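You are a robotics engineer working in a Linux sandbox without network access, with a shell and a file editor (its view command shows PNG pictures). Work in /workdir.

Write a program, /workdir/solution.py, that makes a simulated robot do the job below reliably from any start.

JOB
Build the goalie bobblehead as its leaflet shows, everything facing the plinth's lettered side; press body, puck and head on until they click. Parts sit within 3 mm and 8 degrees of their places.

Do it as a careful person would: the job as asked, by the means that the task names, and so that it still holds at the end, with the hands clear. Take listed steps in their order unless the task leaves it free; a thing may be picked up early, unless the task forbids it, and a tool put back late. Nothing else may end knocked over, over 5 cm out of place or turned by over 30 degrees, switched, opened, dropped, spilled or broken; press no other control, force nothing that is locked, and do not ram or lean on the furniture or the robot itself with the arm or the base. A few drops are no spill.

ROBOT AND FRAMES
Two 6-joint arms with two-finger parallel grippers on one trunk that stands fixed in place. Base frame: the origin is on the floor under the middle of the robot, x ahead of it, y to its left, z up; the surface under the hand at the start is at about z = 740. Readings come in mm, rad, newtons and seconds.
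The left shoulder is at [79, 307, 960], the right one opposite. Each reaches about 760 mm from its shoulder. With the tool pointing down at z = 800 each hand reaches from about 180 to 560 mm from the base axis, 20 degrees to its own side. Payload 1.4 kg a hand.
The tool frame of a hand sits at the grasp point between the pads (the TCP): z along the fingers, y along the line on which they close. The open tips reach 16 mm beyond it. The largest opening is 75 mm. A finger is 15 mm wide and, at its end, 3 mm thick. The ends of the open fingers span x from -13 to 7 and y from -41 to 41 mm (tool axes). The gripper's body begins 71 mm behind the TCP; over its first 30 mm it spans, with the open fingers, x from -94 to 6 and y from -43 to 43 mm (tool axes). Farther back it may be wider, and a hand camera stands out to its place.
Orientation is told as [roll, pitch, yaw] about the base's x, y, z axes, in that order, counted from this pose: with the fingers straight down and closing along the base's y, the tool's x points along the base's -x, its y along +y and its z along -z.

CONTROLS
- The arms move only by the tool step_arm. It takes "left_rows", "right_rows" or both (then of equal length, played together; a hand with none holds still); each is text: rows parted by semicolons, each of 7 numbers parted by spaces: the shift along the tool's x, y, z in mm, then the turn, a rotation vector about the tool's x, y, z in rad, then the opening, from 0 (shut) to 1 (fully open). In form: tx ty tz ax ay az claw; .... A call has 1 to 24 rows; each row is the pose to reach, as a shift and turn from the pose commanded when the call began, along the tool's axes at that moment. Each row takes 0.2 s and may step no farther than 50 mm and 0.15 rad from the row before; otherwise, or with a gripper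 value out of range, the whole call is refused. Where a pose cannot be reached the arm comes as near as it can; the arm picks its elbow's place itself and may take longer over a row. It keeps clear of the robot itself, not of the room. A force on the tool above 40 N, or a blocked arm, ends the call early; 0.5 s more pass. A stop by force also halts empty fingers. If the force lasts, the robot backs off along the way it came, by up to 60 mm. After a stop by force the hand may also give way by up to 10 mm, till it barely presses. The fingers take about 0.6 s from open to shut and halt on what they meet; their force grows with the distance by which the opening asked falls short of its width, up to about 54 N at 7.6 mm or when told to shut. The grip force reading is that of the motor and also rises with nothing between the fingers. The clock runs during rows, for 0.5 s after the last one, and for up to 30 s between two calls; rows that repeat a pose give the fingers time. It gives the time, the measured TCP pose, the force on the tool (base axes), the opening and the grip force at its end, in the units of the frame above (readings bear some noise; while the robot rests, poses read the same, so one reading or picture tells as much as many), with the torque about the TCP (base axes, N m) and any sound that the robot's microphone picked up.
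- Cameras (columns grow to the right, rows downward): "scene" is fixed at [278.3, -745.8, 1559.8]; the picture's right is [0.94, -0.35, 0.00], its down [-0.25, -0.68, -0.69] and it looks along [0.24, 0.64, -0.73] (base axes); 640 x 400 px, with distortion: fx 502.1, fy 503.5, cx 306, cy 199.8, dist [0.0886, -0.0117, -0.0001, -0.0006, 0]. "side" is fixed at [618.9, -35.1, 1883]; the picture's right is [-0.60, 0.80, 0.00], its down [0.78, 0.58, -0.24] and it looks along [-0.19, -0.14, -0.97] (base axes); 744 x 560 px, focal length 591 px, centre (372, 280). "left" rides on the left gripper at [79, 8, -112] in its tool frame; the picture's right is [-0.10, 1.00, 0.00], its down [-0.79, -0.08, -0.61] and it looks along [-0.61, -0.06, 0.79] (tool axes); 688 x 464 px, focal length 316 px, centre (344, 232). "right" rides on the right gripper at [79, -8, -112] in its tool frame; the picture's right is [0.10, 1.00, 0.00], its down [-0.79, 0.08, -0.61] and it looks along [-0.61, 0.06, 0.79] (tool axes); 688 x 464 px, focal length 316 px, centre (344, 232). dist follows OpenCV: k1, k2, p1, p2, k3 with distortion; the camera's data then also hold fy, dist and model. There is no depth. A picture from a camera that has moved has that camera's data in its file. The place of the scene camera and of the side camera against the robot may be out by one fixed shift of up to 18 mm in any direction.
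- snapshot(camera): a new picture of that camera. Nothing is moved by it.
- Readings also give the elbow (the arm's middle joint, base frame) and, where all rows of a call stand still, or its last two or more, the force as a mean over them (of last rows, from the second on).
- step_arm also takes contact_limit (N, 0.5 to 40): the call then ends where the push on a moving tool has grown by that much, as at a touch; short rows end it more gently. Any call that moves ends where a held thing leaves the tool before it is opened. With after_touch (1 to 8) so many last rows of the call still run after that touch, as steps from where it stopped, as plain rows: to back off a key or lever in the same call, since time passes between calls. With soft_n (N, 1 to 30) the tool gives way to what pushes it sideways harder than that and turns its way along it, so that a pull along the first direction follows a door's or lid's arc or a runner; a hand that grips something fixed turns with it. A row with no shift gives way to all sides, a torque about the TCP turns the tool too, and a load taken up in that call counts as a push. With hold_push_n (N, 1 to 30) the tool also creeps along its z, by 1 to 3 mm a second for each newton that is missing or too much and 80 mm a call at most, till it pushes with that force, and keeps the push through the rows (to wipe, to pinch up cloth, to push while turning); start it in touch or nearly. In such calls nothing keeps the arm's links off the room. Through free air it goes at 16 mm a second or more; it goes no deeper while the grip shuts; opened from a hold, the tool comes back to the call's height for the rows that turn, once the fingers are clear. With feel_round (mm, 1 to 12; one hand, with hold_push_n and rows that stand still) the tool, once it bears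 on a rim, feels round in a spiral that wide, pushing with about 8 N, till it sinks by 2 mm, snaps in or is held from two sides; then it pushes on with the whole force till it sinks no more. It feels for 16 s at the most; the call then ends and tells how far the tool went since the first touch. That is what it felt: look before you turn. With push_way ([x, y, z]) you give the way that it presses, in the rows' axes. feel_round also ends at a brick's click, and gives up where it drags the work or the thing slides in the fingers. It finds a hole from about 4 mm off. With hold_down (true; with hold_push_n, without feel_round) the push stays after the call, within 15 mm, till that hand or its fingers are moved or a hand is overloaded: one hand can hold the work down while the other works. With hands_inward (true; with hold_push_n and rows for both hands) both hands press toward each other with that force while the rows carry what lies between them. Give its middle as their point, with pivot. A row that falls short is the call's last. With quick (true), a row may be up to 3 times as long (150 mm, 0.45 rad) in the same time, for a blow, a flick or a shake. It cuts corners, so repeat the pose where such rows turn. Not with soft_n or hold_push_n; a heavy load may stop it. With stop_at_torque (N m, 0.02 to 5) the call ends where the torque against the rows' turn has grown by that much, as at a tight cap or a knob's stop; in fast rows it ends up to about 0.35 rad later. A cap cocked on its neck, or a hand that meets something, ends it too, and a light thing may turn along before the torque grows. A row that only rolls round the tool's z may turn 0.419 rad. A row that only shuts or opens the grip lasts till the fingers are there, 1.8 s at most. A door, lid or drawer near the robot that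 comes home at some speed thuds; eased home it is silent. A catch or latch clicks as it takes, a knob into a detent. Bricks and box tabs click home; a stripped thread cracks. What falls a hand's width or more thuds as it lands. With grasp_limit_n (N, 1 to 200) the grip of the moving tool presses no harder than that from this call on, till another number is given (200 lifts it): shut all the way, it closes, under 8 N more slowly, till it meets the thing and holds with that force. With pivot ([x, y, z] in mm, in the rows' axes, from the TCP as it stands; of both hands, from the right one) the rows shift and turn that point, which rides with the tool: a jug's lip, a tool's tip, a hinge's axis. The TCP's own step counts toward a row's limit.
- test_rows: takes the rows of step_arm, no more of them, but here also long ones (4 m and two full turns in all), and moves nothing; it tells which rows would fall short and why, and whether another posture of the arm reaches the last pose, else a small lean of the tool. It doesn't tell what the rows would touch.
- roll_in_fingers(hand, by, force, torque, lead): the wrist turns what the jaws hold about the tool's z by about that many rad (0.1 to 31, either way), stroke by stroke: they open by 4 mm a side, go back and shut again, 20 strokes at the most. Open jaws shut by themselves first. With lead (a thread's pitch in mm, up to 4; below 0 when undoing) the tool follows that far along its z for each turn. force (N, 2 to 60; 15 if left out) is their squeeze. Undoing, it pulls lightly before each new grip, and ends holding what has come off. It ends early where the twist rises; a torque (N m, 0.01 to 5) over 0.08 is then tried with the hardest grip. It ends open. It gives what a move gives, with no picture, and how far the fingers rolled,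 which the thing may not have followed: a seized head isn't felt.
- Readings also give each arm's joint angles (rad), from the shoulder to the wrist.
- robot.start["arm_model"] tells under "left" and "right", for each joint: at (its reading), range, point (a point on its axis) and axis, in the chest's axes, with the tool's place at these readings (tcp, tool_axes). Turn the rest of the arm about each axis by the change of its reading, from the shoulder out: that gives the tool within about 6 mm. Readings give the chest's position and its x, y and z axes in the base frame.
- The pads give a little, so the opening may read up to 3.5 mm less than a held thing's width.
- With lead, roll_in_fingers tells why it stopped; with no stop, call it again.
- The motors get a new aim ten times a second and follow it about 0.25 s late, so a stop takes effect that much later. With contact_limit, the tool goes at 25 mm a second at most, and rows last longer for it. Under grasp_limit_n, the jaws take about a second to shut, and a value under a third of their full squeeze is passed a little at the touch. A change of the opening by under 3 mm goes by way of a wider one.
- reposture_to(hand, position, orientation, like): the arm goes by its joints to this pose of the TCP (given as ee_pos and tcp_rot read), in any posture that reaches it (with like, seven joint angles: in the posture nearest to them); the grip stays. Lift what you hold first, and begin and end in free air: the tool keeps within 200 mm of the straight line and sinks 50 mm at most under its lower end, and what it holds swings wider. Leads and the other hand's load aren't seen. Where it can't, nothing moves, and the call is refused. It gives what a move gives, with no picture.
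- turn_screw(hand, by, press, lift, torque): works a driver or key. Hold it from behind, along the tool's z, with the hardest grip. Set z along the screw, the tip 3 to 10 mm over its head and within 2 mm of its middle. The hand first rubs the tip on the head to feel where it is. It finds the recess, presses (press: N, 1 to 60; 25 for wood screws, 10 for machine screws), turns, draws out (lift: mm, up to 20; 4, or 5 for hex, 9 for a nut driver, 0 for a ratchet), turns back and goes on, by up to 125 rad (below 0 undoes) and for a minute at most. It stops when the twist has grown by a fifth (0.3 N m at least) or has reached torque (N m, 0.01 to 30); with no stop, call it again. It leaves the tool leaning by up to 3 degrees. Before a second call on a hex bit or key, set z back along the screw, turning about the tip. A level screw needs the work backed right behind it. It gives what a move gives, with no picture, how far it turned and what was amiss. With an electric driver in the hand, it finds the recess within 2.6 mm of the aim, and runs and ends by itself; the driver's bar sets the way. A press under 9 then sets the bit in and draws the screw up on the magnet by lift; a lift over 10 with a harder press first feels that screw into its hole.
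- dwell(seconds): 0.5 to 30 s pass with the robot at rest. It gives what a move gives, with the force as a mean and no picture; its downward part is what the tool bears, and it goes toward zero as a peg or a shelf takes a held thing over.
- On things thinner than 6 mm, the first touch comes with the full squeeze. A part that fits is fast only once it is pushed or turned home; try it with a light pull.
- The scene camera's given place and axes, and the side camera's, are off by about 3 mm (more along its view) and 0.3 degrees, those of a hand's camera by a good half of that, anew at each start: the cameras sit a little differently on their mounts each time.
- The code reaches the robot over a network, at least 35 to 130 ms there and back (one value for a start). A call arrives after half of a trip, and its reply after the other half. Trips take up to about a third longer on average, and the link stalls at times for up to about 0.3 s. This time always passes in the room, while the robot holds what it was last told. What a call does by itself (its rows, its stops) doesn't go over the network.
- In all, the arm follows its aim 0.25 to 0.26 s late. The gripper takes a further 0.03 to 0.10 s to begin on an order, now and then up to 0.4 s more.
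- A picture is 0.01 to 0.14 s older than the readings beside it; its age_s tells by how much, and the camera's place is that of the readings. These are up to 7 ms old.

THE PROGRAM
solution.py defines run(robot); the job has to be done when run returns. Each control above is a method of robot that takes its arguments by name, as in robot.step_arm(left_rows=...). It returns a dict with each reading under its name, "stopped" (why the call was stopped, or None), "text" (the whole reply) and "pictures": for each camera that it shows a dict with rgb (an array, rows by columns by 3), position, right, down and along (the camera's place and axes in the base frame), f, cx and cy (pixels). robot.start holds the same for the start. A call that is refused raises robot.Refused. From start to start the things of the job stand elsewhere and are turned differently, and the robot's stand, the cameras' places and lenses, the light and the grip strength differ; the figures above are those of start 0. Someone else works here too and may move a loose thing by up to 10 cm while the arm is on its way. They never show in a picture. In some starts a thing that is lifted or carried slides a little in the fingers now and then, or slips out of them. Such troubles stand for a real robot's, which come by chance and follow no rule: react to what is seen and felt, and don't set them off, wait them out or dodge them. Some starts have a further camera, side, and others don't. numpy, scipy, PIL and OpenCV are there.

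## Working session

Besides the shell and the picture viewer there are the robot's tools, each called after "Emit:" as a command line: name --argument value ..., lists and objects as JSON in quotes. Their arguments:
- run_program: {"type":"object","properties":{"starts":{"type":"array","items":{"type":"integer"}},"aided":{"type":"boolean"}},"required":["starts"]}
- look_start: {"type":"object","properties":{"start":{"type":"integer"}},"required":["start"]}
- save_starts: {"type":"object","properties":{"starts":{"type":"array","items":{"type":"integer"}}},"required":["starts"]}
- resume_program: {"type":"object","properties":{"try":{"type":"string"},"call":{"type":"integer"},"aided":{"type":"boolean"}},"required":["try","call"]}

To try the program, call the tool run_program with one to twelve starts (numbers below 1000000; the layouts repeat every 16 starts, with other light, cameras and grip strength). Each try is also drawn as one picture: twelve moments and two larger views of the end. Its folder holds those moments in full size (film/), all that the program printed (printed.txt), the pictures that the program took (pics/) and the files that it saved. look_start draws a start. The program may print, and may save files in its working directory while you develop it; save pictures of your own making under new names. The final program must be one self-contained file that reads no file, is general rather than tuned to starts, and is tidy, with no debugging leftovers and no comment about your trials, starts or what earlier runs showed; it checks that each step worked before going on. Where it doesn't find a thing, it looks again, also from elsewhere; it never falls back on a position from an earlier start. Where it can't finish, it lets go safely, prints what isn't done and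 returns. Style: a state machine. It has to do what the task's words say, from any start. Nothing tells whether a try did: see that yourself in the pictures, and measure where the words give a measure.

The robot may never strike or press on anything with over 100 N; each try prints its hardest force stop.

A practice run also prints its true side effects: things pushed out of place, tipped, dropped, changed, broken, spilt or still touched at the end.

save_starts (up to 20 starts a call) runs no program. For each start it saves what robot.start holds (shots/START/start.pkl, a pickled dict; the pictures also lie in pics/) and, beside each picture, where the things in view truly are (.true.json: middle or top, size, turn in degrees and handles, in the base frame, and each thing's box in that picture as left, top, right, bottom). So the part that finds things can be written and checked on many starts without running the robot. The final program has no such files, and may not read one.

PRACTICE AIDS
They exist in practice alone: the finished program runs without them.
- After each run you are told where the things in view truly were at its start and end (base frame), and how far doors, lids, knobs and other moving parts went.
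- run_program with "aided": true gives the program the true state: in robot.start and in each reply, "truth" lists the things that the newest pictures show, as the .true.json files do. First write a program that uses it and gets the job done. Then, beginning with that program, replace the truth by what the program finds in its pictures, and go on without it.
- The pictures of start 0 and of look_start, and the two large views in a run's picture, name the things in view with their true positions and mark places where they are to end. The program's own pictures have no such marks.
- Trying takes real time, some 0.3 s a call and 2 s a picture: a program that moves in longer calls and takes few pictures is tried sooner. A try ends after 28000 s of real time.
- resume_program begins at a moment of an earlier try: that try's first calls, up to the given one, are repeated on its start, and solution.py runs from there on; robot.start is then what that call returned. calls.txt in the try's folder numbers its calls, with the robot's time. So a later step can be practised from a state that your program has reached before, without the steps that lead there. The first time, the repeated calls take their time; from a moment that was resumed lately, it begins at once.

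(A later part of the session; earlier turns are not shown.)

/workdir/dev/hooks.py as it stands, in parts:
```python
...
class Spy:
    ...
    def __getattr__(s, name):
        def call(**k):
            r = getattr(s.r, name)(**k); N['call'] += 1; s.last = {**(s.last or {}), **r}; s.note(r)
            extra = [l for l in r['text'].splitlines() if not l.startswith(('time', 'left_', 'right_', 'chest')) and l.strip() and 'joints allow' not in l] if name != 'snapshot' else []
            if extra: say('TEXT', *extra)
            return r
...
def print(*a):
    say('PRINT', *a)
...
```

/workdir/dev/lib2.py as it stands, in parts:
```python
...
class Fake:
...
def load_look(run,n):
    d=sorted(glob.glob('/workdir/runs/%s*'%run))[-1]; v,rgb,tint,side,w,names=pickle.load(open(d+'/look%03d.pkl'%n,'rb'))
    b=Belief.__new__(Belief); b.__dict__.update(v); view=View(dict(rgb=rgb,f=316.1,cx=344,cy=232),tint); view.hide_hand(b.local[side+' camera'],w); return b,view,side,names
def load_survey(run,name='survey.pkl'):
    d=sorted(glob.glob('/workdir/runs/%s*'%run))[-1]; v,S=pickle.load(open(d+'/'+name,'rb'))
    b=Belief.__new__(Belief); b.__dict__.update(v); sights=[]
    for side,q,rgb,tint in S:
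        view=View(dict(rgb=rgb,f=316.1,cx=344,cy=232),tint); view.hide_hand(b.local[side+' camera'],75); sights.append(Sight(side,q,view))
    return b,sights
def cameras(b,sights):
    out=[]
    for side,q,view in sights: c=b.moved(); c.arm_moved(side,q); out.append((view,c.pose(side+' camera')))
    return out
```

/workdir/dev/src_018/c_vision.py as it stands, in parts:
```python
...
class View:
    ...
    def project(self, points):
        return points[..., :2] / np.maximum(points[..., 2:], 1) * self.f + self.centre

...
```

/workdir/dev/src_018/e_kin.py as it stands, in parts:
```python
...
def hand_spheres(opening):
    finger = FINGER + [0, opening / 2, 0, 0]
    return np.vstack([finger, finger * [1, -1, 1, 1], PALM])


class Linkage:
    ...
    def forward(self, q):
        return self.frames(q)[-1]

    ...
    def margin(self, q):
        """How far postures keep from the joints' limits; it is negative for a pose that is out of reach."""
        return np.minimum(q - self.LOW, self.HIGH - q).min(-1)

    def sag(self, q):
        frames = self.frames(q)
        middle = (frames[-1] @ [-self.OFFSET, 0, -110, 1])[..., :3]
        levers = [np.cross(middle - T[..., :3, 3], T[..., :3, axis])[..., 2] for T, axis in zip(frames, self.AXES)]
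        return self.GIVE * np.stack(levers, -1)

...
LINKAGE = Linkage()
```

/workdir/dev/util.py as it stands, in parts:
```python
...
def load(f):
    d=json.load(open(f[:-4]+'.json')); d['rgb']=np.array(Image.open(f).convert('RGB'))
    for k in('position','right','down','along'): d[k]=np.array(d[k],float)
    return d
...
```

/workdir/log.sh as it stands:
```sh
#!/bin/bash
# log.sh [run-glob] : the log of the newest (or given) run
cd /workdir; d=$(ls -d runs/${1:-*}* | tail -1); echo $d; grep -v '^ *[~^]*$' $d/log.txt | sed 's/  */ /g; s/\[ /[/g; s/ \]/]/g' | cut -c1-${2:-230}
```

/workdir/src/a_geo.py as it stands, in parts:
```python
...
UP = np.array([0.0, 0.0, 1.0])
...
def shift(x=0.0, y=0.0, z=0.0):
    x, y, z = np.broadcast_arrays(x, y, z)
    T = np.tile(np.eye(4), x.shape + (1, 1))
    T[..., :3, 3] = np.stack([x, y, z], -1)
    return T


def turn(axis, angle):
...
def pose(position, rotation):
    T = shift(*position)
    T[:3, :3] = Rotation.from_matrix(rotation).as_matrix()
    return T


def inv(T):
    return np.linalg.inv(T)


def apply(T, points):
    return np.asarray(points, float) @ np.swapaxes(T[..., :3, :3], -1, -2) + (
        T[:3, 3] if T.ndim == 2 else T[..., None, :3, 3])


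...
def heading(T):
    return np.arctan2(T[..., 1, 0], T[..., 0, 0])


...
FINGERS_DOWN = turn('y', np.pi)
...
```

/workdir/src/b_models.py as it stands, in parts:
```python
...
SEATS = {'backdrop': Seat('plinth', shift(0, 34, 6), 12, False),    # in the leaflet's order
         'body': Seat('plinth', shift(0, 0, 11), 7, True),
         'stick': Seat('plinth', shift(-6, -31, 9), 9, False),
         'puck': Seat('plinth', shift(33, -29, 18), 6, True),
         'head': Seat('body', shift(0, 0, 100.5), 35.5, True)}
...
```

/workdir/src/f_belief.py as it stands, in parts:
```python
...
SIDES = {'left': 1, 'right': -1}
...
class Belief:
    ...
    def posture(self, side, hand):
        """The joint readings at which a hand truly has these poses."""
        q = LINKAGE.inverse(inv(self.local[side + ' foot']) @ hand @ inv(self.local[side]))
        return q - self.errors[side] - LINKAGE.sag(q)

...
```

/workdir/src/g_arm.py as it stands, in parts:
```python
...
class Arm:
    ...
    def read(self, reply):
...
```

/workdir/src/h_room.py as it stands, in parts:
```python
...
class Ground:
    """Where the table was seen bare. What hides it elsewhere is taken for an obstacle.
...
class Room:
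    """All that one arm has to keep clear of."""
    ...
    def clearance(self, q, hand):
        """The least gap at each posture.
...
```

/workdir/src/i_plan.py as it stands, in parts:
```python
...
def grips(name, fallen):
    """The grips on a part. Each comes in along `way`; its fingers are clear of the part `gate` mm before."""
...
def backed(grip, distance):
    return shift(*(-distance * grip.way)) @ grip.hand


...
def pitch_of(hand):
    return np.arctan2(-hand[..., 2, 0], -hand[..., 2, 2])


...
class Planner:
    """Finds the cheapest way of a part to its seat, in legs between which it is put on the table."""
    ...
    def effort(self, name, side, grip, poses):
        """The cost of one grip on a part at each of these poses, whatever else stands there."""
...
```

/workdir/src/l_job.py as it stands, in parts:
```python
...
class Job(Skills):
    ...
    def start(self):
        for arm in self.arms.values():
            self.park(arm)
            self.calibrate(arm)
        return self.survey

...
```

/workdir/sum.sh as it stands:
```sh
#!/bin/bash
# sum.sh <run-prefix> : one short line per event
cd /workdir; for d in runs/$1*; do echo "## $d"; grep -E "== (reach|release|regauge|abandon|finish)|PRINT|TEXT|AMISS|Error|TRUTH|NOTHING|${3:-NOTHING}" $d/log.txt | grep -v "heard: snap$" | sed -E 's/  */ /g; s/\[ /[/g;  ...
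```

```bash
cd /workdir && ./sum.sh 019 150 "FAR|NEAR"
```

```text
## runs/019_start12
[18] FAR 1 plinth 0.80/4 (531,-171,753) y-93 d rival 0.60 (135,-122,753) y-89 d 19s|[18] FAR 2 rest 0.70/4 (512,-465,770) y-60 d rival 0.37 (547,-253,770) y-88 d 18s|[18] FAR 3 body 0.68/6 (536,-260,808) y70 d rival 0.41 (578,-487,808) y-62 d 17s|[18] FAR 4 puck 0.85/5 (506,57,745) y0 d rival 0.57 (622,-494,745) y0 d 2s|[18] FAR 5 head 0.69/1 (622,-501,773) y9 d rival 0.53 (532,-268,773) y-149 d 15s|[20] NEAR 6 plinth 0.91/1 (543,-162,753) y-91 d 5s|[22] NEAR 7 rest 0.81/1 (509,-466,770) y-60 d 5s|[22] right backdrop z52 p0.40 c12|[104] backdrop misses [[-0.2, 1.1, 1.4], [-0.2, -0.1, 1.0]]|[109] NEAR 30 body 0.67/1 (534,-261,808) y71 d 1s|[109] right body to world (520,-280 up1.0) z69 p0.70 c25|[132] right body z70 p0.55 c12|[145] TEXT stopped in row 8 (right hand): the held thing left the tool|[147] grasp: the right arm was stopped: stopped in row 8 (right hand): the held thing left the tool|[163] FAR 40 body 0.61/1 (538,-327,758) y-171 d[-0.01 1. -0.] rival 0.55 (578,-144,780) y-42 d[-0.97 -0.22 -0.14] 103s|[165] NEAR 41 body 0.66/2 (539,-327,757) y-170 d[-0. 1. -0.] rival 0.50 (544,-191,777) y135 d[-0.81 -0.55 -0.2] 28s|[165] right body z69 p1.28 c24|[172] reach: the right hand is held up|[174] right body z80 p1.35 c27|[211] right stick z81 p0.40 c17|[241] NEAR 63 puck 0.81/2 (507,55,745) y0 d rival 0.83 (508,56,743) y1 d[0.02 -0.02 1.] 5s|[241] right puck z20 p0.70 c23|[281] NEAR 75 head 0.75/3 (625,-501,773) y10 d rival 0.26 (723,-311,769) y44 d[0.43 -0.45 -0.79] 83s|[281] right head to world (400,-520 up1.0) z45 p0.55 c24|[306] right head z46 p0.40 c12|[352] == finish t=749/429  backdrop 0.6mm 0.6d body 0.5mm 0.1d stick 1.1mm 1.1d puck 0.6mm 1.4d head 0.4mm 0.6d|
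## runs/019_start13
[18] FAR 1 plinth 0.87/5 (519,-188,753) y-88 d rival 0.54 (519,44,753) y-89 d 21s|[18] FAR 2 rest 0.70/2 (539,-511,770) y-94 d rival 0.39 (478,-198,770) y98 d 19s|[18] FAR 3 body 0.74/4 (395,-152,808) y-33 d rival 0.39 (489,-217,808) y89 d 21s|[18] FAR 4 puck 0.90/5 (526,16,745) y0 d rival 0.60 (541,88,745) y0 d 2s|[18] FAR 5 head 0.75/3 (455,-344,773) y19 d rival 0.54 (577,-541,773) y-79 d 17s|[20] NEAR 6 plinth 0.84/1 (519,-187,753) y-88 d 5s|[23] NEAR 7 rest 0.72/1 (542,-512,770) y-94 d 5s|[23] right backdrop z52 p0.25 c13|[75] NEAR 19 body 0.67/1 (395,-153,808) y-34 d 1s|[75] right body z70 p0.55 c12|[108] right stick z81 p0.40 c17|[143] NEAR 40 puck 0.77/1 (527,17,745) y0 d 0s|[143] right puck z20 p0.70 c22|[179] NEAR 50 head 0.74/1 (454,-346,773) y19 d 1s|[179] right head z46 p0.40 c12|[226] AMISS puck 0.40 [0.1 0.8 3.7 -0.1 0.2 0.]|[228] == finish t=428/174  backdrop 0.9mm 0.7d body 0.5mm 0.3d stick 0.9mm 0.8d puck 0.2mm 0.4d head 0.2mm 0.5d|
## runs/019_start14
[17] FAR 1 plinth 0.82/2 (500,-104,753) y-90 d rival 0.60 (559,197,753) y89 d 19s|[17] FAR 2 rest 0.77/4 (550,-371,770) y-77 d rival 0.40 (310,-237,770) y41 d 20s|[17] FAR 3 body 0.65/4 (329,-204,808) y-74 d rival 0.35 (656,-282,808) y96 d 19s|[17] FAR 4 puck 0.82/4 (411,-233,745) y0 d rival 0.54 (541,165,745) y0 d 2s|[17] FAR 5 head 0.69/2 (487,108,773) y83 d rival 0.46 (345,-199,773) y-32 d 17s|[19] NEAR 6 plinth 0.86/1 (496,-103,753) y-91 d 5s|[21] NEAR 7 rest 0.69/1 (551,-357,770) y-75 d 4s|[21] right backdrop z52 p0.40 c12|[64] NEAR 19 body 0.63/1 (330,-204,808) y-73 d 1s|[64] right body z86 p0.40 c17|[93] right stick z81 p0.40 c17|[133] NEAR 41 puck 0.81/1 (413,-232,745) y0 d 0s|[133] right puck z20 p0.70 c24|[170] NEAR 52 head 0.66/1 (483,110,773) y83 d 0s|[170] left head to world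 (320,-40 up1.0) z46 p0.40 c24|[197] right head z46 p0.40 c12|[238] AMISS puck 0.40 [-2.5 -1.2 5.2 2.8 -3.4 -0.]|[240] == finish t=484/176  backdrop 0.5mm 2.0d body 0.8mm 0.2d stick 1.0mm 0.4d puck 0.1mm 0.4d head 0.5mm 0.4d|
## runs/019_start15
[17] FAR 1 plinth 0.89/5 (501,221,753) y-48 d rival 0.64 (342,521,753) y131 d 22s|[17] FAR 2 rest 0.70/4 (761,-30,770) y-46 d rival 0.40 (340,153,770) y-59 d 17s|[17] FAR 3 body 0.67/4 (373,148,808) y25 d rival 0.40 (692,156,808) y-65 d 19s|[17] FAR 4 puck 0.84/2 (451,123,745) y0 d rival 0.54 (411,-133,745) y0 d 2s|[17] FAR 5 head 0.77/3 (528,27,773) y176 d rival 0.52 (486,235,773) y3 d 16s|[20] NEAR 6 plinth 0.91/1 (510,212,753) y-46 d 5s|[24] NEAR 7 rest 0.78/1 (761,-33,770) y-45 d 5s|[26] NEAR 8 puck 0.85/1 (455,124,745) y0 d 0s|[26] left puck to world (360,240 up1.0) z21 p0.40 c37|[56] NEAR 15 body 0.67/1 (375,150,808) y25 d 0s|[56] left body to world (400,360 up1.0) z69 p0.70 c26|[87] right backdrop z88 p1.42 c75|[105] carry: the plinth is not seen where it should be|[105] == regauge t=262/114 w=71.0|[107] NEAR 27 plinth 0.85/1 (510,214,753) y-45 d 5s|[118] left backdrop z51 p0.70 c14|[134] grasp: the backdrop is not in the fingers as it should be|[139] left backdrop z80 p0.85 c18|[144] reach: the left hand is held up|[147] left backdrop z85 p1.20 c30|[179] grasp: the backdrop is not in the fingers as it should be|[184] left backdrop z89 p1.20 c36|[202] carry: the plinth is not seen where it should be|[202] == regauge t=466/149 w=70.7|[204] NEAR 46 plinth 0.87/1 (509,216,753) y-45 d 5s|[207] carry: the plinth is not seen where it should be|[207] == regauge t=486/158 w=70.7|[210] NEAR 49 plinth 0.88/1 (511,216,753) y-45 d 6s|[214] carry: the plinth is not seen where it should be|[214] == regauge t=510/168 w=70.7|[217] NEAR 52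 plinth 0.87/1 (510,216,753) y-45 d 6s|[221] carry: the plinth is not seen where it should be|[221] == regauge t=534/178 w=70.7|[224] NEAR 55 plinth 0.86/1 (511,217,753) y-45 d 6s|[228] carry: the plinth is not seen where it should be|[228] == regauge t=559/188 w=70.7|[231] NEAR 58 plinth 0.87/1 (511,216,753) y-45 d 5s|[235] carry: the plinth is not seen where it should be|[235] == regauge t=582/198 w=70.7|[238] NEAR 61 plinth 0.88/1 (511,217,753) y-45 d 5s|[268] verify: the plinth is not seen where it should be|[271] NEAR 71 plinth 0.56/1 (510,217,753) y-45 d rival 0.47 (516,211,753) y-66 d 12s|[273] left body z70 p0.55 c13|[301] right stick z39 p1.00 c18|[310] reach: the right hand cannot reach its goal|[313] right stick z58 p1.10 c21|[321] reach: the right hand cannot reach its goal|[324] right stick z58 p1.20 c22|[341] grasp: the right hand cannot reach its goal|[341] == regauge t=801/255 w=4.4|[365] TEXT stops so far: 1 stopped in row 6 (right hand): the arm was blocked|[366] TEXT stops so far: 1|[367] TEXT stops so far: 1|[367] insert: the right arm was stopped: stopped in row 6 (right hand): the arm was blocked|[368] TEXT stops so far: 1|[368] == regauge t=852/268 w=4.6|[369] TEXT stops so far: 1|[370] TEXT stops so far: 1|[371] regauge: the plinth is not seen where it should be|[371] == regauge t=859/269 w=4.6|[372] TEXT stops so far: 1|[373] NEAR 100 plinth 0.47/3 (470,133,753) y-35 d 10s|[373] regauge: the plinth is not seen where it should be|[373] == regauge t=866/279 w=4.6|[374] TEXT stops so far: 1|[375] NEAR 101 plinth 0.41/2 (470,133,753) y-34 d rival 0.24 (503,283,753) y17 d 11s|[375] regauge: the plinth is not seen where it should be|[375] == abandon t=879/291 w=4.6|[376] TEXT stops so far: 1|[377] TEXT stops so far: 1|[378] TEXT stops so far: 1|[379] TEXT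 stops so far: 1|[380] TEXT stops so far: 1|[381] TEXT stops so far: 1|[382] TEXT stops so far: 1|[383] TEXT stops so far: 1|[384] TEXT stops so far: 1|[385] TEXT stops so far: 1|[387] TEXT stops so far: 1|[389] TEXT stops so far: 1|[391] TEXT stops so far: 1|[392] TEXT stops so far: 1|[394] TEXT stops so far: 1|[396] TEXT stops so far: 1|[397] FAR 102 plinth 0.65/8 (468,134,753) y-34 d rival 0.61 (468,134,753) y145 d 54s|[398] TEXT stops so far: 1|[399] NEAR 103 plinth 0.52/2 (470,133,753) y-34 d rival 0.28 (619,108,753) y41 d 11s|[400] TEXT stops so far: 1|[401] choose: the stick is not seen where it should be|[402] TEXT stops so far: 1|[403] NEAR 105 stick 0.57/1 (450,155,742) y-44 d[0.01 1. -0.1] rival 0.48 (419,117,788) y-35 d 6s|[403] choose: no grip brings the stick to its place|[404] TEXT stops so far: 1|[405] TEXT stops so far: 1|[406] TEXT stops so far: 1|[408] TEXT stops so far: 1|[410] TEXT stops so far: 1|[412] TEXT stops so far: 1|[413] TEXT stops so far: 1|[415] TEXT stops so far: 1|[417] TEXT stops so far: 1|[419] TEXT stops so far: 1|[420] TEXT stops so far: 1|[421] TEXT stops so far: 1|[422] choose: the stick is not seen where it should be|[423] TEXT stops so far: 1|[424] NEAR 107 stick 0.65/1 (451,148,741) y-39 d[-0.32 0.91 -0.25] rival 0.61 (491,122,742) y-121 d[0.06 -1. -0.] 9s|[424] choose: no grip brings the stick to its place|[425] TEXT stops so far: 1|[427] TEXT stops so far: 1|[429] TEXT stops so far: 1|[431] TEXT stops so far: 1|[432] TEXT stops so far: 1|[434] TEXT stops so far: 1|[436] TEXT stops so far: 1|[438] TEXT stops so far: 1|[439] TEXT stops so far: 1|[440] choose: the stick is not seen where it should be|[441] TEXT stops so far: 1|[442] NEAR 109 stick 0.47/1 (419,114,789) y-32 d rival 0.45 (453,119,742) y53 d[-0.06 -1. -0.03] 9s|[442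] choose: the stick is not seen where it should be|[442] == finish t=1090/400 |[443] TEXT stops so far: 1|[444] TEXT stops so far: 1 backdrop put on, but not measured body 0.5mm 0.2d stick not done puck not done head not done|
```

View /workdir/runs/019_start15/film.png

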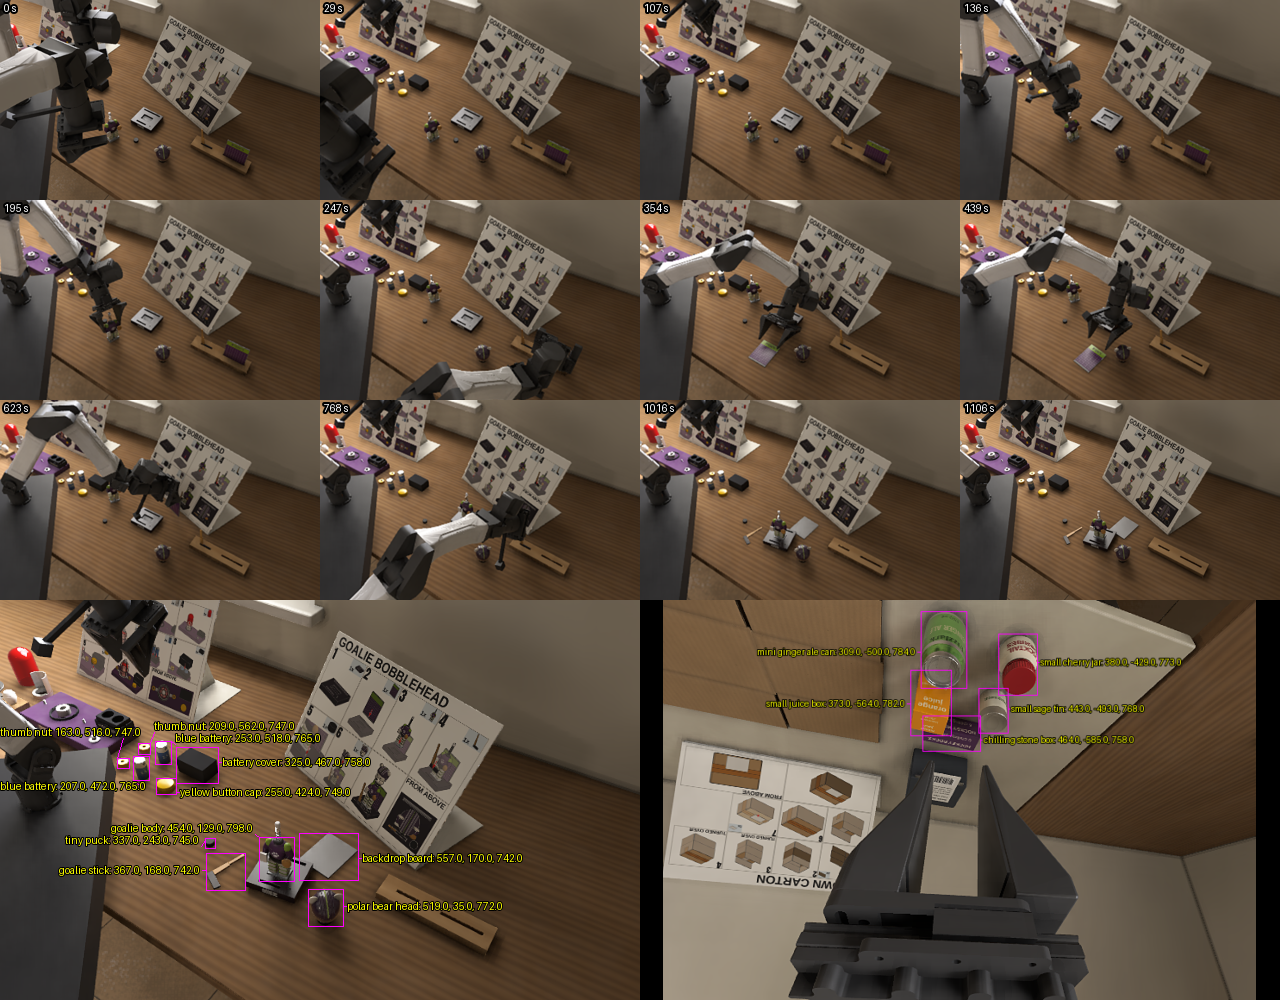

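```bash
cd /workdir && sed -i "s/and 'joints allow' not in l\]/and 'joints allow' not in l and 'stops so far' not in l]/" dev/hooks.py && ./log.sh 019_start15 200 | sed -n '/^\[87\]/,/^\[273\]/p' | grep -v "steer\|== recover\|== regauge\|NEAR" | head -110
```

```text
[87] look 21 rest 0.78 [0.2 0.2 0.8 0. -0. -0.1] backdrop 0.92 [0. 0. 0. 0. -0. -0.]
[87] == reach t=227/105 right backdrop to plinth z88 p1.42 c75
[89] look 22 rest 0.82 [-0.2 -0.3 0.2 -0. -0.1 -0.] backdrop 0.92 [-0. 0. 0. -0. 0. -0.]
[91] look 23 rest 0.82 [1.1 -0.3 0.3 -0.1 -0. -0.] backdrop 0.93 [0. -0. 0. -0. 0. -0.]
[99] look 24 rest 0.82 [0.2 -0.2 1. -0. -0. 0.1] backdrop 0.92 [0. 0. 0. -0. -0. -0.]
[100] shut 71.0
[102] look 25 backdrop 0.93 [-0.5 -0.3 -0.3 -0.3 -0. -0.3]
[105] look 26 backdrop 0.90 [-0. -0. -0. -0. -0. 0.] plinth -0.00 [0.1 0.3 0.2 0. 0. 0.]
[105] PRINT carry: the plinth is not seen where it should be
[108] look 28 backdrop 0.84 [-0. 0.3 0. 0.1 0. -0.2]
[108] plan 9 backdrop 28 1s
[108] == set_down t=268/121 right backdrop to world (378,57 up0.7) z87 p1.43 c28
[110] look 29 backdrop 0.88 [-0. -0.2 0. -0.2 -0. 0.1]
[113] lower [2.9 -2.6 -1.6 -1.1 0. -0.3] w=71.0
[114] == release t=284/123 backdrop misses []
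[116] == choose t=288/123 w=75.1
[118] look 30 backdrop 0.51 [2.7 0.1 -8. -9.2 -0.6 -1.3]
[118] plan 10 backdrop 14 0s
[118] plan 11 backdrop 14 1s
[118] == reach t=291/125 left backdrop to plinth z51 p0.70 c14
[123] look 31 backdrop 0.61 [1.6 0.7 -5.8 1.7 -0.5 2.2]
[125] look 32 backdrop 0.59 [0.4 2.9 -1.4 4.6 0.3 0.3]
[133] look 33 backdrop 0.62 [0.3 3.1 -2.8 2.7 -0.1 -0.5]
[134] shut 0.0
[134] PRINT grasp: the backdrop is not in the fingers as it should be
[136] == choose t=328/129 w=75.0
[139] look 34 backdrop 0.45 [-2.1 -10.6 7.8 -23.5 -8.7 -0.6]
[139] plan 12 backdrop 18 0s
[139] plan 13 backdrop 18 1s
[139] == reach t=337/132 left backdrop to plinth z80 p0.85 c18
[142] look 35 backdrop 0.95 [1.9 -3.6 3.8 -21.1 7.6 3.6]
[144] PRINT reach: the left hand is held up
[144] == choose t=355/133 w=75.0
[147] look 36 backdrop 0.95 [-2. 2.2 -0.8 -0.2 -0.1 1.5]
[147] plan 14 backdrop 30 0s
[147] plan 15 backdrop 30 0s
[147] == reach t=365/135 left backdrop to plinth z85 p1.20 c30
[150] look 37 backdrop 0.90 [0.1 0.4 0.1 0.1 -0. -0.]
[152] look 38 backdrop 0.91 [-0.4 0.1 -0.2 -0. -0. -0.1]
[178] look 39 backdrop 0.93 [3.8 1.5 0. 0.5 0.9 0.1]
[179] shut 0.1
[179] PRINT grasp: the backdrop is not in the fingers as it should be
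[181] == choose t=419/139 w=74.9
[184] look 40 backdrop 0.93 [19.4 -0.7 -5.4 -0.4 6.4 0.3]
[184] plan 16 backdrop 36 0s
[184] plan 17 backdrop 36 0s
[184] == reach t=428/141 left backdrop to plinth z89 p1.20 c36
[187] look 41 backdrop 0.90 [1.5 -1.3 0.5 -0.1 0.2 -0.4]
[189] look 42 backdrop 0.91 [-0.6 0. -0.7 0. 0. -0.1]
[196] look 43 backdrop 0.90 [0.2 -0.1 0.1 0. 0. -0.1]
[197] shut 70.7
[199] look 44 backdrop 0.89 [0.2 0.1 0.1 0. 0.2 -0.4]
[202] look 45 backdrop 0.85 [-0. -0.1 0. 0.1 0. 0.1] plinth 0.37 [42.9 25.7 2.5 0.4 -0.5 -14.7]
[202] PRINT carry: the plinth is not seen where it should be
[205] look 47 backdrop 0.88 [0. 0.2 -0.1 0.2 -0. -0.1]
[205] plan 18 backdrop 23 0s
[207] look 48 backdrop 0.86 [-0. -0.1 -0. 0.1 0. 0.1] plinth 0.37 [52.6 23.5 1.7 0.3 -0.4 -20.5]
[207] PRINT carry: the plinth is not seen where it should be
[211] look 50 backdrop 0.88 [0. -0. -0.1 -0.1 -0. -0.1]
[211] plan 19 backdrop 23 0s
[214] look 51 backdrop 0.85 [-0. -0.1 -0. 0.1 -0. 0.1] plinth 0.30 [0.6 31.3 1.3 0.3 -0.1 -29.4]
[214] PRINT carry: the plinth is not seen where it should be
[218] look 53 backdrop 0.87 [0. -0. -0.1 -0.1 -0. -0.1]
[218] plan 20 backdrop 23 0s
[221] look 54 backdrop 0.86 [-0. -0.1 -0. 0.1 0. 0.1] plinth 0.35 [30.6 38.4 2.2 0.4 -0.3 -28.4]
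[221] PRINT carry: the plinth is not seen where it should be
[225] look 56 backdrop 0.88 [0. 0. -0.1 -0. -0. -0.1]
[225] plan 21 backdrop 23 0s
[228] look 57 backdrop 0.85 [-0. -0.1 -0. 0. -0. 0.1] plinth 0.19 [0.9 35.4 2. 0.4 -0.1 -24.4]
[228] PRINT carry: the plinth is not seen where it should be
[232] look 59 backdrop 0.88 [0. -0. -0.1 -0.1 -0. -0.1]
[232] plan 22 backdrop 23 0s
[235] look 60 backdrop 0.86 [-0. -0.1 -0. 0.1 0. 0.1] plinth 0.20 [1. 37.4 2.1 0.5 -0.1 -25.3]
[235] PRINT carry: the plinth is not seen where it should be
[239] look 62 backdrop 0.87 [0. -0. -0.1 -0.1 0. -0.1]
[239] plan 23 backdrop 23 0s
[242] look 63 backdrop 0.85 [-0. -0.1 -0. 0.1 0. 0.1] plinth 0.52 [31.9 36.5 2.2 0.4 -0.3 -18.3]
[244] look 64 backdrop 0.90 [-0. -0.1 -0. 0. 0. 0.1] plinth 0.50 [17.6 20.6 -0.4 -0.2 0.1 -5.8]
[250] look 65 backdrop 0.87 [-0. -0. -0. 0. -0. 0.1] plinth 0.50 [1.2 1.1 0.3 -0. -0. 0.6]
[252] look 66 backdrop 0.87 [-0. -0. -0. -0. -0. 0.] plinth 0.44 [8.4 22.4 0.1 0. -0. -24.5]
[256] look 67 backdrop 0.86 [0. 0. -0. -0. -0. -0.] plinth 0.44 [1.3 2.8 0.9 0.1 -0. 1.3]
[259] lower [-0.8 -1.2 -4.2 -0.6 0.9 0.5] w=70.7
[260] press 2 h -4.2 -> -19.2 [0.3 -8.6] F [0.8 -0.2 2.4]
[261] press 2 h -19.2 -> -19.5 [0.2 -5.8] F [-3.5 0. 2.4]
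[262] look 68 backdrop 0.86 [0. 0. -0. 0. 0. -0.] plinth 0.47 [-0. 1.3 -0.1 -0.1 -0. -0.4]
[263] press 4 h -19.4 -> -19.7 [0.1 -6.8] F [-4.8 0.5 4.]
[264] look 69 backdrop 0.86 [0. 0. -0. 0. 0. -0.] plinth 0.47 [0. -0.1 -0.1 0. 0. -0.1]
[265] == release t=645/219 backdrop misses []
[268] look 70 plinth 0.31 [0. -0. 0.2 0. -0. 0.]
[268] PRINT verify: the plinth is not seen where it should be
[268] == choose t=649/219 
[273] look 72 body 0.62 [-4.9 1.6 0. 0.1 0. 1.1]
```

```bash
cd /workdir && cat dev/looks.py; python3 dev/looks.py 019_start15 23 24 25 26 43 44 45 47
```

```text
import sys,glob,cv2,numpy as np
d=sorted(glob.glob('/workdir/runs/%s*'%sys.argv[1]))[-1]; ns=[]
for a in sys.argv[2:]:
    lo,*hi=map(int,a.split('-')); ns+=range(lo,(hi or [lo])[0]+1)
ims=[i for i in(cv2.imread(d+'/look%03d.jpg'%n) for n in ns) if i is not None]; n=len(ims); cols=min(n,3 if n<=6 else 4 if n<=12 else 6); s=480 if n<=6 else 380 if n<=12 else 270
W=np.zeros((s*((n+cols-1)//cols),s*cols,3),np.uint8)
for j,i in enumerate(ims): W[j//cols*s:j//cols*s+s,j%cols*s:j%cols*s+s]=cv2.resize(i,(s,s),interpolation=cv2.INTER_AREA)
cv2.imwrite('/tmp/looks.png',W)
```

```bash
cd /workdir && cat > dev/opts.py <<'EOF'
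exec(open('/workdir/dev/lib2.py').read())
run,n,name=sys.argv[1],int(sys.argv[2]),sys.argv[3]
b,view,side,names=load_look(run,n); _,sights=load_survey(run); g=Ground(b,cameras(b,sights)); P=Planner(b,g,[])
S=SEATS[name]; poses=np.array([b.pose(name),b.pose(S.base)@S.pose]); print(poses[:,:3,3],np.degrees(heading(poses)))
for side in SIDES:
    room=Room(b,g,side,[name],parked=True)
    for grip in grips(name,False):
        q=b.posture(side,poses@grip.hand); m=LINKAGE.margin(q)
        if m[0]<-.1 and m[1]<0.07 or (len(sys.argv)>4 and m[0]<-.1): continue
        out=[]
        for T in poses:
            hands=[T@backed(grip,d) for d in np.linspace(0,grip.gate+25,4)]; Q=b.posture(side,np.array(hands+[shift(z=z)@hands[0] for z in(15,35)]))
            uv=view.project(apply(inv(shift(z=20)@hands[0]@b.local[side+' camera']),T[:3,3]+12*UP))
            out.append('m%.2f/%.2f gap%.0f v%.0f'%(LINKAGE.margin(Q[0]),LINKAGE.margin(Q).min(),room.clearance(Q,hand_spheres(grip.opening)).min(),uv[1]))
        print(side,'z%.0f p%.2f'%(grip.hand[2,3],pitch_of(grip.hand)),out,P.effort(name,side,grip,poses),q[0])
EOF
python3 dev/opts.py 019_start15 21 backdrop 1; python3 dev/opts.py 019_start15 21 stick 1
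```

```text
[[761.16 -27.24 746.06]
 [533.73 239.4  746.  ]] [-45.08 -45.05]
right z88 p1.35 ['m0.03/0.03 gap15 v-62', 'm0.74/0.74 gap8 v-62'] [ inf 4.44] [ 0.27  1.52  0.45 -0.14 -0.52 -0.12]
right z88 p1.42 ['m0.16/0.16 gap5 v-69', 'm0.78/0.68 gap5 v-69'] [6.76 4.83] [ 0.26  1.49  0.58 -0.32 -0.53 -0.08]
[[692.21  41.93 747.42]
 [483.49 197.72 749.  ]] [-44.9  -45.05]
right z39 p1.00 ['m0.30/0.29 gap14 v102', 'm0.83/0.82 gap13 v102'] [1.47 0.94] [ 0.52  1.36  0.72  0.07 -0.15 -0.3 ]
right z38 p1.10 ['m0.49/0.49 gap1 v100', 'm0.95/0.95 gap3 v100'] [1.46 1.3 ] [ 0.51  1.3   0.91 -0.17 -0.19 -0.3 ]
right z38 p1.20 ['m0.61/0.61 gap-14 v98', 'm0.94/0.84 gap-12 v98'] [inf inf] [ 0.49  1.29  1.03 -0.37 -0.22 -0.28]
right z37 p1.28 ['m0.68/0.68 gap-26 v97', 'm0.79/0.68 gap-24 v97'] [inf inf] [ 0.49  1.3   1.1  -0.52 -0.25 -0.27]
right z36 p1.35 ['m0.71/0.71 gap-36 v97', 'm0.66/0.53 gap-35 v97'] [inf inf] [ 0.48  1.32  1.13 -0.64 -0.28 -0.25]
right z35 p1.42 ['m0.71/0.60 gap-46 v98', 'm0.54/0.40 gap-45 v98'] [inf inf] [ 0.47  1.34  1.15 -0.76 -0.3  -0.23]
right z59 p1.00 ['m0.32/0.28 gap33 v54', 'm0.82/0.80 gap22 v54'] [1.64 1.19] [ 0.52  1.31  0.74  0.1  -0.14 -0.3 ]
right z58 p1.10 ['m0.51/0.51 gap21 v48', 'm0.95/0.94 gap20 v48'] [1.68 1.55] [ 0.51  1.25  0.93 -0.14 -0.18 -0.29]
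right z58 p1.20 ['m0.64/0.64 gap6 v42', 'm0.99/0.89 gap8 v42'] [2.01 1.96] [ 0.5   1.23  1.06 -0.34 -0.22 -0.28]
right z57 p1.28 ['m0.71/0.71 gap-6 v39', 'm0.83/0.72 gap-4 v39'] [2.36 2.34] [ 0.49  1.24  1.13 -0.5  -0.25 -0.27]
right z56 p1.35 ['m0.75/0.75 gap-16 v37', 'm0.70/0.58 gap-15 v37'] [inf inf] [ 0.49  1.25  1.17 -0.62 -0.27 -0.25]
right z55 p1.42 ['m0.77/0.63 gap-26 v36', 'm0.57/0.44 gap-25 v35'] [inf inf] [ 0.48  1.28  1.19 -0.74 -0.29 -0.23]
right z77 p1.00 ['m0.32/0.27 gap35 v9', 'm0.80/0.77 gap29 v9'] [2.12 1.69] [ 0.53  1.27  0.74  0.13 -0.14 -0.3 ]
right z76 p1.10 ['m0.53/0.50 gap33 v-2', 'm0.94/0.92 gap22 v-2'] [2.17 2.05] [ 0.52  1.21  0.95 -0.11 -0.17 -0.29]
right z76 p1.20 ['m0.66/0.65 gap24 v-13', 'm1.01/0.94 gap17 v-13'] [2.49 2.47] [ 0.51  1.19  1.08 -0.31 -0.21 -0.28]
right z75 p1.28 ['m0.73/0.73 gap12 v-20', 'm0.87/0.77 gap14 v-20'] [2.86 2.84] [ 0.5   1.19  1.15 -0.47 -0.24 -0.26]
right z74 p1.35 ['m0.78/0.78 gap2 v-26', 'm0.74/0.63 gap3 v-26'] [3.22 3.2 ] [ 0.49  1.2   1.2  -0.6  -0.27 -0.25]
right z73 p1.42 ['m0.81/0.66 gap-8 v-31', 'm0.61/0.49 gap-7 v-31'] [ inf 3.59] [ 0.49  1.23  1.23 -0.72 -0.29 -0.23]
```

View /tmp/looks.png

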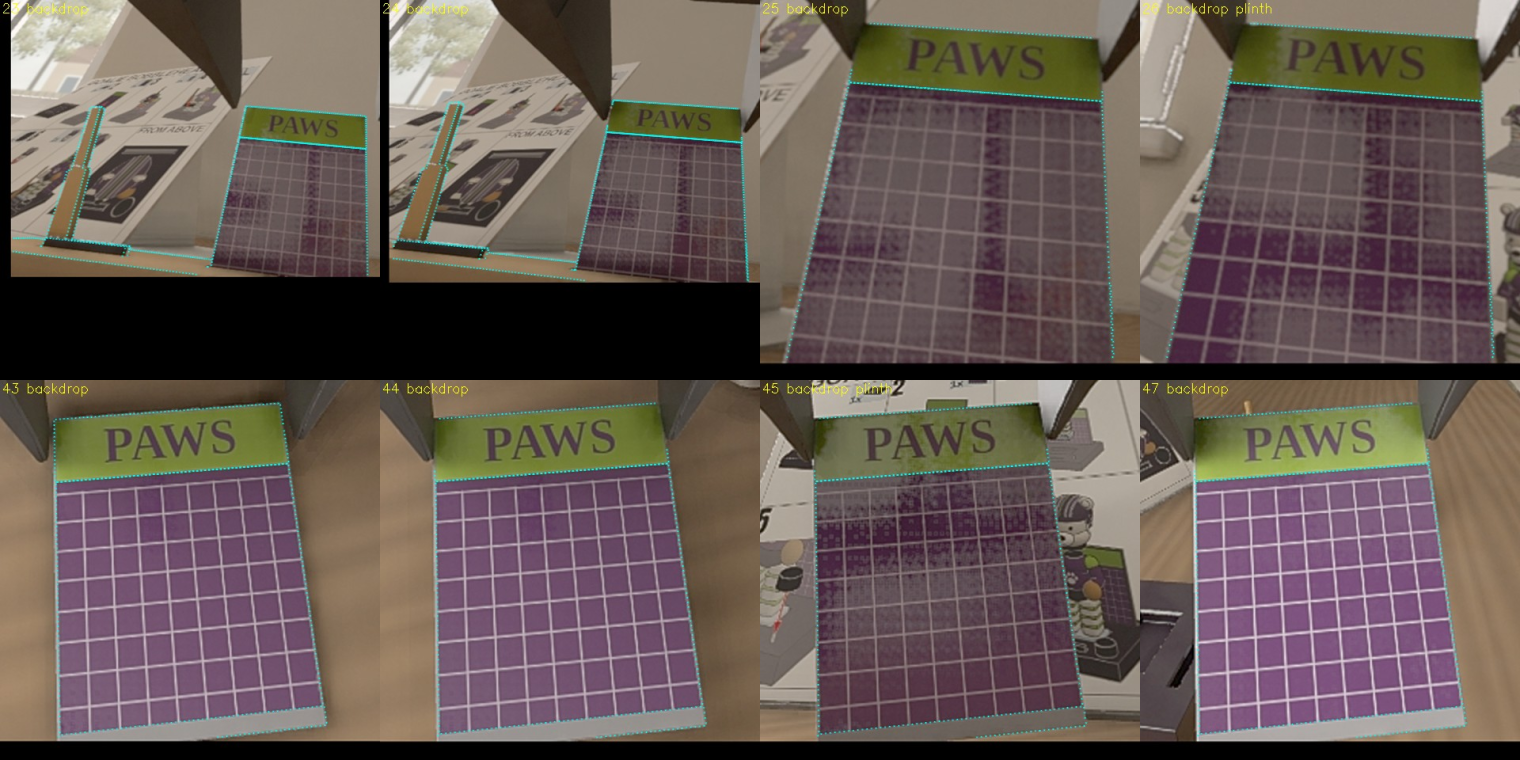

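```bash
cd /workdir && cat > /tmp/t.py <<'EOF'
exec(open('/workdir/dev/lib2.py').read())
name='backdrop'
b,view,side,names=load_look('019_start15',23); _,sights=load_survey('019_start15'); g=Ground(b,cameras(b,sights))
print(b.errors, b.local['right foot'])
T=b.pose(name); room=Room(b,g,'right',[name],parked=True)
for z in (50,58,65,72,84):
  for pz in (11,14):
    out=[]
    for p in (1.0,1.1,1.2,1.28,1.35,1.42,1.5):
        hand=shift(0,0,z)@turn('z',np.pi/2)@turn('y',-p)@FINGERS_DOWN@shift(-2,0,-pz)
        q=b.posture('right',(T@hand)[None]); F=b.local['right foot']@LINKAGE.forward(q[0]+b.errors['right']+LINKAGE.sag(q[0]))@b.local['right']
        out.append('%.2f/%.0f/%.0f'%(LINKAGE.margin(q)[0],np.linalg.norm((F-T@hand)[:3,3]),room.clearance(q,hand_spheres(75))[0]))
    print(z,pz,out)
print(Fake(15).start['arm_model']['right']['range'])
EOF
python3 /tmp/t.py; ./log.sh 019_start15 200 | sed -n '/^\[301\]/,/^\[369\]/p' | grep -v "== recover\|NEAR" | head -60
```

```text
{'left': array([-0.  , -0.  , -0.01, -0.04,  0.01, -0.04]), 'right': array([-0.  ,  0.01, -0.01, -0.02,  0.02, -0.  ])} [[   1.     -0.     -0.02   62.49]
 [  -0.      1.     -0.   -300.54]
 [   0.02    0.      1.    959.8 ]
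 [   0.      0.      0.      1.  ]]
50 11 ['-0.17/42/33', '-0.17/26/20', '-0.17/13/5', '-0.17/5/-8', '-0.09/0/-19', '0.07/0/-29', '0.12/0/-40']
50 14 ['-0.17/39/35', '-0.17/24/21', '-0.17/11/6', '-0.17/2/-7', '0.04/0/-18', '0.15/0/-28', '0.18/0/-40']
58 11 ['-0.17/42/35', '-0.17/26/28', '-0.17/13/13', '-0.17/4/0', '-0.03/0/-11', '0.11/0/-21', '0.16/0/-32']
58 14 ['-0.17/40/35', '-0.17/24/29', '-0.17/10/14', '-0.17/2/1', '0.07/0/-10', '0.17/0/-20', '0.22/0/-32']
65 11 ['-0.17/42/35', '-0.17/26/34', '-0.17/13/19', '-0.17/4/7', '0.00/0/-4', '0.13/0/-14', '0.19/0/-25']
65 14 ['-0.17/40/35', '-0.17/24/35', '-0.17/10/20', '-0.17/1/8', '0.09/0/-3', '0.19/0/-13', '0.24/0/-25']
72 11 ['-0.17/43/35', '-0.17/26/36', '-0.17/12/26', '-0.17/3/14', '0.03/0/3', '0.15/0/-7', '0.21/0/-18']
72 14 ['-0.17/41/35', '-0.17/24/35', '-0.17/10/27', '-0.17/1/15', '0.11/0/4', '0.21/0/-6', '0.26/0/-18']
84 11 ['-0.17/43/35', '-0.17/27/35', '-0.17/12/35', '-0.17/3/26', '0.06/0/15', '0.18/0/5', '0.24/0/-6']
84 14 ['-0.17/41/36', '-0.17/24/36', '-0.17/10/35', '-0.17/1/27', '0.13/0/16', '0.23/0/6', '0.29/0/-6']
[[-2.58309, 3.01942], [-1.53589, 2.05949], [0.0, 0.0], [0.03491, 3.05433], [-1.53589, 1.53589], [0.03491, 3.10669], [-2.05949, 2.05949]]
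[301] look 81 rest 0.72 [-2.4 -4.4 -0.3 -0. -0.1 -1.7] stick 0.77 [0. 0.1 -0.1 0. -0. -0.]
[301] == reach t=731/244 right stick to plinth z39 p1.00 c18
[304] look 82 rest 0.69 [-0.3 -0.9 -0. 0. 0. 0.] stick 0.70 [0. 0. 0. -0. -0. -0.]
[306] look 83 rest 0.67 [-0.1 -0. 0.4 0. 0. 0.] stick 0.78 [-0.1 0.3 0.1 -7.4 -0.1 0.]
[309] steer 3 [-7.5 1.3 4.6 -1.2 7.1 -1.2] -> [-1.6 -0. 0.4 -0.1 -0.1 0.1] 0.8
[310] PRINT reach: the right hand cannot reach its goal
[311] == choose t=750/246 w=26.5
[313] look 84 rest 0.71 [1. -0. -0.3 -0. -0.1 0.1] stick 0.75 [-0. -0. -0.1 0.3 0. -0.2]
[313] == reach t=753/248 right stick to plinth z58 p1.10 c21
[315] look 85 rest 0.70 [-0.5 -0.8 -0.1 -0. 0.1 -0.] stick 0.70 [0. -0. 0. -0.1 -0. -0.]
[317] look 86 rest 0.70 [-0.1 -0.2 0.3 0. -0. 0.] stick 0.75 [0.3 0. 0.1 -4. -0.6 0.1]
[320] steer 3 [-3.9 3.8 4.3 -0.8 4. -1.4] -> [0.4 1. -0. -0.9 0.5 0.1] 0.9
[321] PRINT reach: the right hand cannot reach its goal
[322] == choose t=771/250 w=26.5
[324] look 87 rest 0.70 [0.4 -0.1 -0.5 -0. 0. 0.1] stick 0.77 [-0.5 0. -0.3 0.7 0.8 -0.2]
[324] == reach t=774/252 right stick to plinth z58 p1.20 c22
[326] look 88 rest 0.69 [-0.4 -0.2 0.3 0.1 0.1 0.] stick 0.72 [0.2 0. 0.1 -3.2 -0.4 0.3]
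[328] look 89 rest 0.72 [-0.3 -0.1 0.5 0. -0. 0.] stick 0.72 [0.1 0.1 -0. -0.1 -0.1 0.1]
[339] steer 6 [-3.4 1.9 0.4 0. -0.3 -0.1] -> [-1.2 0.1 -0.6 0.6 0.6 -0.1] 0.6
[340] look 90 rest 0.69 [-0.4 -0.9 -1.2 0. 0. -0.] stick 0.72 [0. 0. 0. 0. -0. 0.]
[341] shut 4.4
[341] PRINT grasp: the right hand cannot reach its goal
[341] == regauge t=801/255 w=4.4
[343] look 91 plinth 0.45 [0.7 0.2 1.7 0.3 0.1 0.]
[344] look 92 stick 0.80 [0.1 1. -0. -0.4 0.7 0.3]
[344] plan 32 stick 19 1s
[346] look 93 stick 0.70 [0. -0.1 0. -0.5 -0. 0.1] plinth 0.57 [0.7 0.7 -0.3 -0.2 -0.2 -0.]
[348] look 94 stick 0.76 [0. -0.3 0. -0.4 0. 0.3] plinth 0.53 [-0.7 -0.6 0. -0.1 0.1 -0.1]
[351] steer 3 [-0.5 9.4 3.5 2.1 0.3 -0.8] -> [-0.1 1. 1.5 1.1 -0.2 -0.] 1.1
[352] look 95 stick 0.74 [0. -0.1 0. -0.2 -0. 0.2] plinth 0.52 [0.2 -0.2 0.3 -0. -0.1 -0.]
[353] lower [-0.3 0.2 2.4 -1.3 0.2 0.3] w=4.6
[354] press 2 h 2.4 -> -3.8 [0.1 -1.1] F [1. 0.5 2.2]
[355] press 2 h -3.8 -> -5.4 [0.1 -0.9] F [-5.5 -6.3 6.5]
[356] press 2 h -5.4 -> -5.9 [0.1 -0.7] F [-4.7 -4.7 6.3]
[357] look 96 stick 0.81 [0.2 -1.5 0.2 -2.3 -0.2 0.7] plinth 0.49 [0.1 -0.4 -1.1 -0.1 0. -0.1]
[358] press 4 h -4.7 -> -6.1 [1.4 -0.6] F [-1.1 -2.3 7.6]
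[359] press 4 h -6.1 -> -6.1 [0.9 -0.2] F [-4.6 -5.9 7.]
[360] look 97 stick 0.76 [0.1 -0.3 -0. -0.4 -0.1 0.3] plinth 0.50 [0.7 -0.2 -0.7 -0. -0.1 -0.]
[361] press 6 h -5.4 -> -6.9 [0.2 -0.1] F [-3.5 -4.4 10.]
[362] press 6 h -6.9 -> -7.3 [0.3 0.2] F [-4.8 -4.4 10.3]
[363] look 98 stick 0.75 [0.1 -0.1 -0. -0.3 -0.1 0.4] plinth 0.47 [0.2 -0.1 -1. -0.1 0. 0.]
[364] press 8 h -6.3 -> -7.5 [1.1 1.] F [-1.5 -2.4 10.8]
[365] TEXT stops so far: 1 stopped in row 6 (right hand): the arm was blocked; the commanded pose is now the measured one
[366] TEXT stops so far: 1
[367] TEXT stops so far: 1
[367] PRINT insert: the right arm was stopped: stopped in row 6 (right hand): the arm was blocked; the commanded pose is now the measured one
[368] TEXT stops so far: 1
[368] == regauge t=852/268 w=4.6
[369] TEXT stops so far: 1
```

```bash
cd /workdir && head -c 600 runs/019_start15/calls.txt; echo; sed -n '305,312p;362,370p' runs/019_start15/calls.txt | cut -c1-260; python3 - <<'EOF'
import pickle,numpy as np
np.set_printoptions(linewidth=220,suppress=True,precision=3)
for d in pickle.load(open('/workdir/runs/019_start15/drives.pkl','rb')):
    if 300<d[0]<312 or 338<d[0]<372: print(d[0],d[1],d[2],'goal',d[5],'got',d[7])
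EOF
```

```text
1 3.9 s step_arm
2 4.0 s snapshot
3 8.7 s step_arm
4 8.8 s snapshot
5 10.7 s step_arm
6 10.8 s snapshot
7 13.7 s step_arm
8 13.8 s snapshot
9 16.5 s step_arm
10 16.6 s snapshot
11 21.2 s step_arm
12 23.1 s step_arm
13 23.2 s snapshot
14 25.8 s step_arm
15 25.9 s snapshot
16 28.6 s step_arm
17 28.7 s snapshot
18 63.3 s step_arm
19 68.6 s step_arm
20 68.7 s snapshot
21 79.7 s step_arm
22 85.2 s step_arm
23 87.6 s step_arm
24 87.7 s snapshot
25 97.8 s step_arm
26 97.9 s snapshot
27 101.3 s step_arm
28 106.9 s step_arm
29 109.1 s step_arm
30 114.7 s step_arm
31 115.7 s step_arm
32 115.8 s snapshot
305 740.7 s step_arm
306 740.9 s snapshot
307 743.6 s step_arm
308 744.9 s step_arm
309 746.1 s step_arm
310 747.9 s step_arm
311 750.5 s step_arm
312 753.4 s step_arm
362 842.7 s step_arm
363 842.8 s snapshot
364 845.9 s step_arm
365 848.2 s step_arm
366 849.0 s reposture_to
367 849.8 s reposture_to
368 852.0 s step_arm
369 858.1 s step_arm
370 859.1 s step_arm
303 right 11 goal [ 0.517  1.072  1.206 -0.145 -0.117 -0.287] got [ 0.52   1.066  1.21  -0.153 -0.113 -0.283]
305 right 5 goal [ 0.521  1.19   1.021 -0.078 -0.114 -0.284] got [ 0.521  1.189  1.023 -0.076 -0.117 -0.283]
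307 right 1 goal [ 0.535  1.271  0.744  0.247 -0.088 -0.311] got [ 0.534  1.265  0.745  0.24  -0.087 -0.313]
308 right 1 goal [ 0.534  1.327  0.642  0.291 -0.092 -0.303] got [ 0.532  1.329  0.645  0.295 -0.095 -0.305]
309 right 1 goal [ 0.532  1.329  0.636  0.295 -0.089 -0.305] got [ 0.532  1.327  0.64   0.293 -0.086 -0.305]
310 right 4 goal [ 0.532  1.439  0.43   0.39  -0.087 -0.304] got [ 0.534  1.428  0.455  0.375 -0.09  -0.305]
311 right 8 goal [ 0.525  1.09   1.014  0.153 -0.093 -0.31 ] got [ 0.522  1.112  1.008  0.154 -0.093 -0.309]
339 right 1 goal [ 0.524  1.377  0.594  0.182 -0.154 -0.311] got [ 0.524  1.371  0.607  0.168 -0.152 -0.309]
342 right 18 goal [ 0.679  0.994  0.983  0.787 -0.748 -1.002] got [ 0.679  0.99   0.984  0.795 -0.741 -1.   ]
345 right 20 goal [ 1.003  0.798  1.746 -0.606  0.251 -0.098] got [ 1.004  0.81   1.736 -0.59   0.25  -0.099]
347 right 8 goal [ 0.98   0.981  1.497 -0.548  0.23  -0.109] got [ 0.977  0.982  1.52  -0.539  0.221 -0.111]
349 right 1 goal [ 0.977  1.003  1.478 -0.539  0.234 -0.097] got [ 0.979  1.004  1.486 -0.538  0.235 -0.095]
350 right 1 goal [ 0.979  1.004  1.476 -0.538  0.235 -0.1  ] got [ 0.98   1.003  1.48  -0.537  0.232 -0.101]
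351 right 1 goal [ 0.98   1.003  1.476 -0.537  0.232 -0.101] got [ 0.979  1.003  1.479 -0.539  0.232 -0.1  ]
368 right 6 goal [ 0.99   0.964  1.541 -0.649  0.279 -0.107] got [ 0.988  0.986  1.549 -0.606  0.265 -0.106]
370 right 24 goal [ 0.678  0.998  0.974  0.795 -0.745 -1.006] got [ 0.678  0.996  0.981  0.775 -0.719 -1.001]
```

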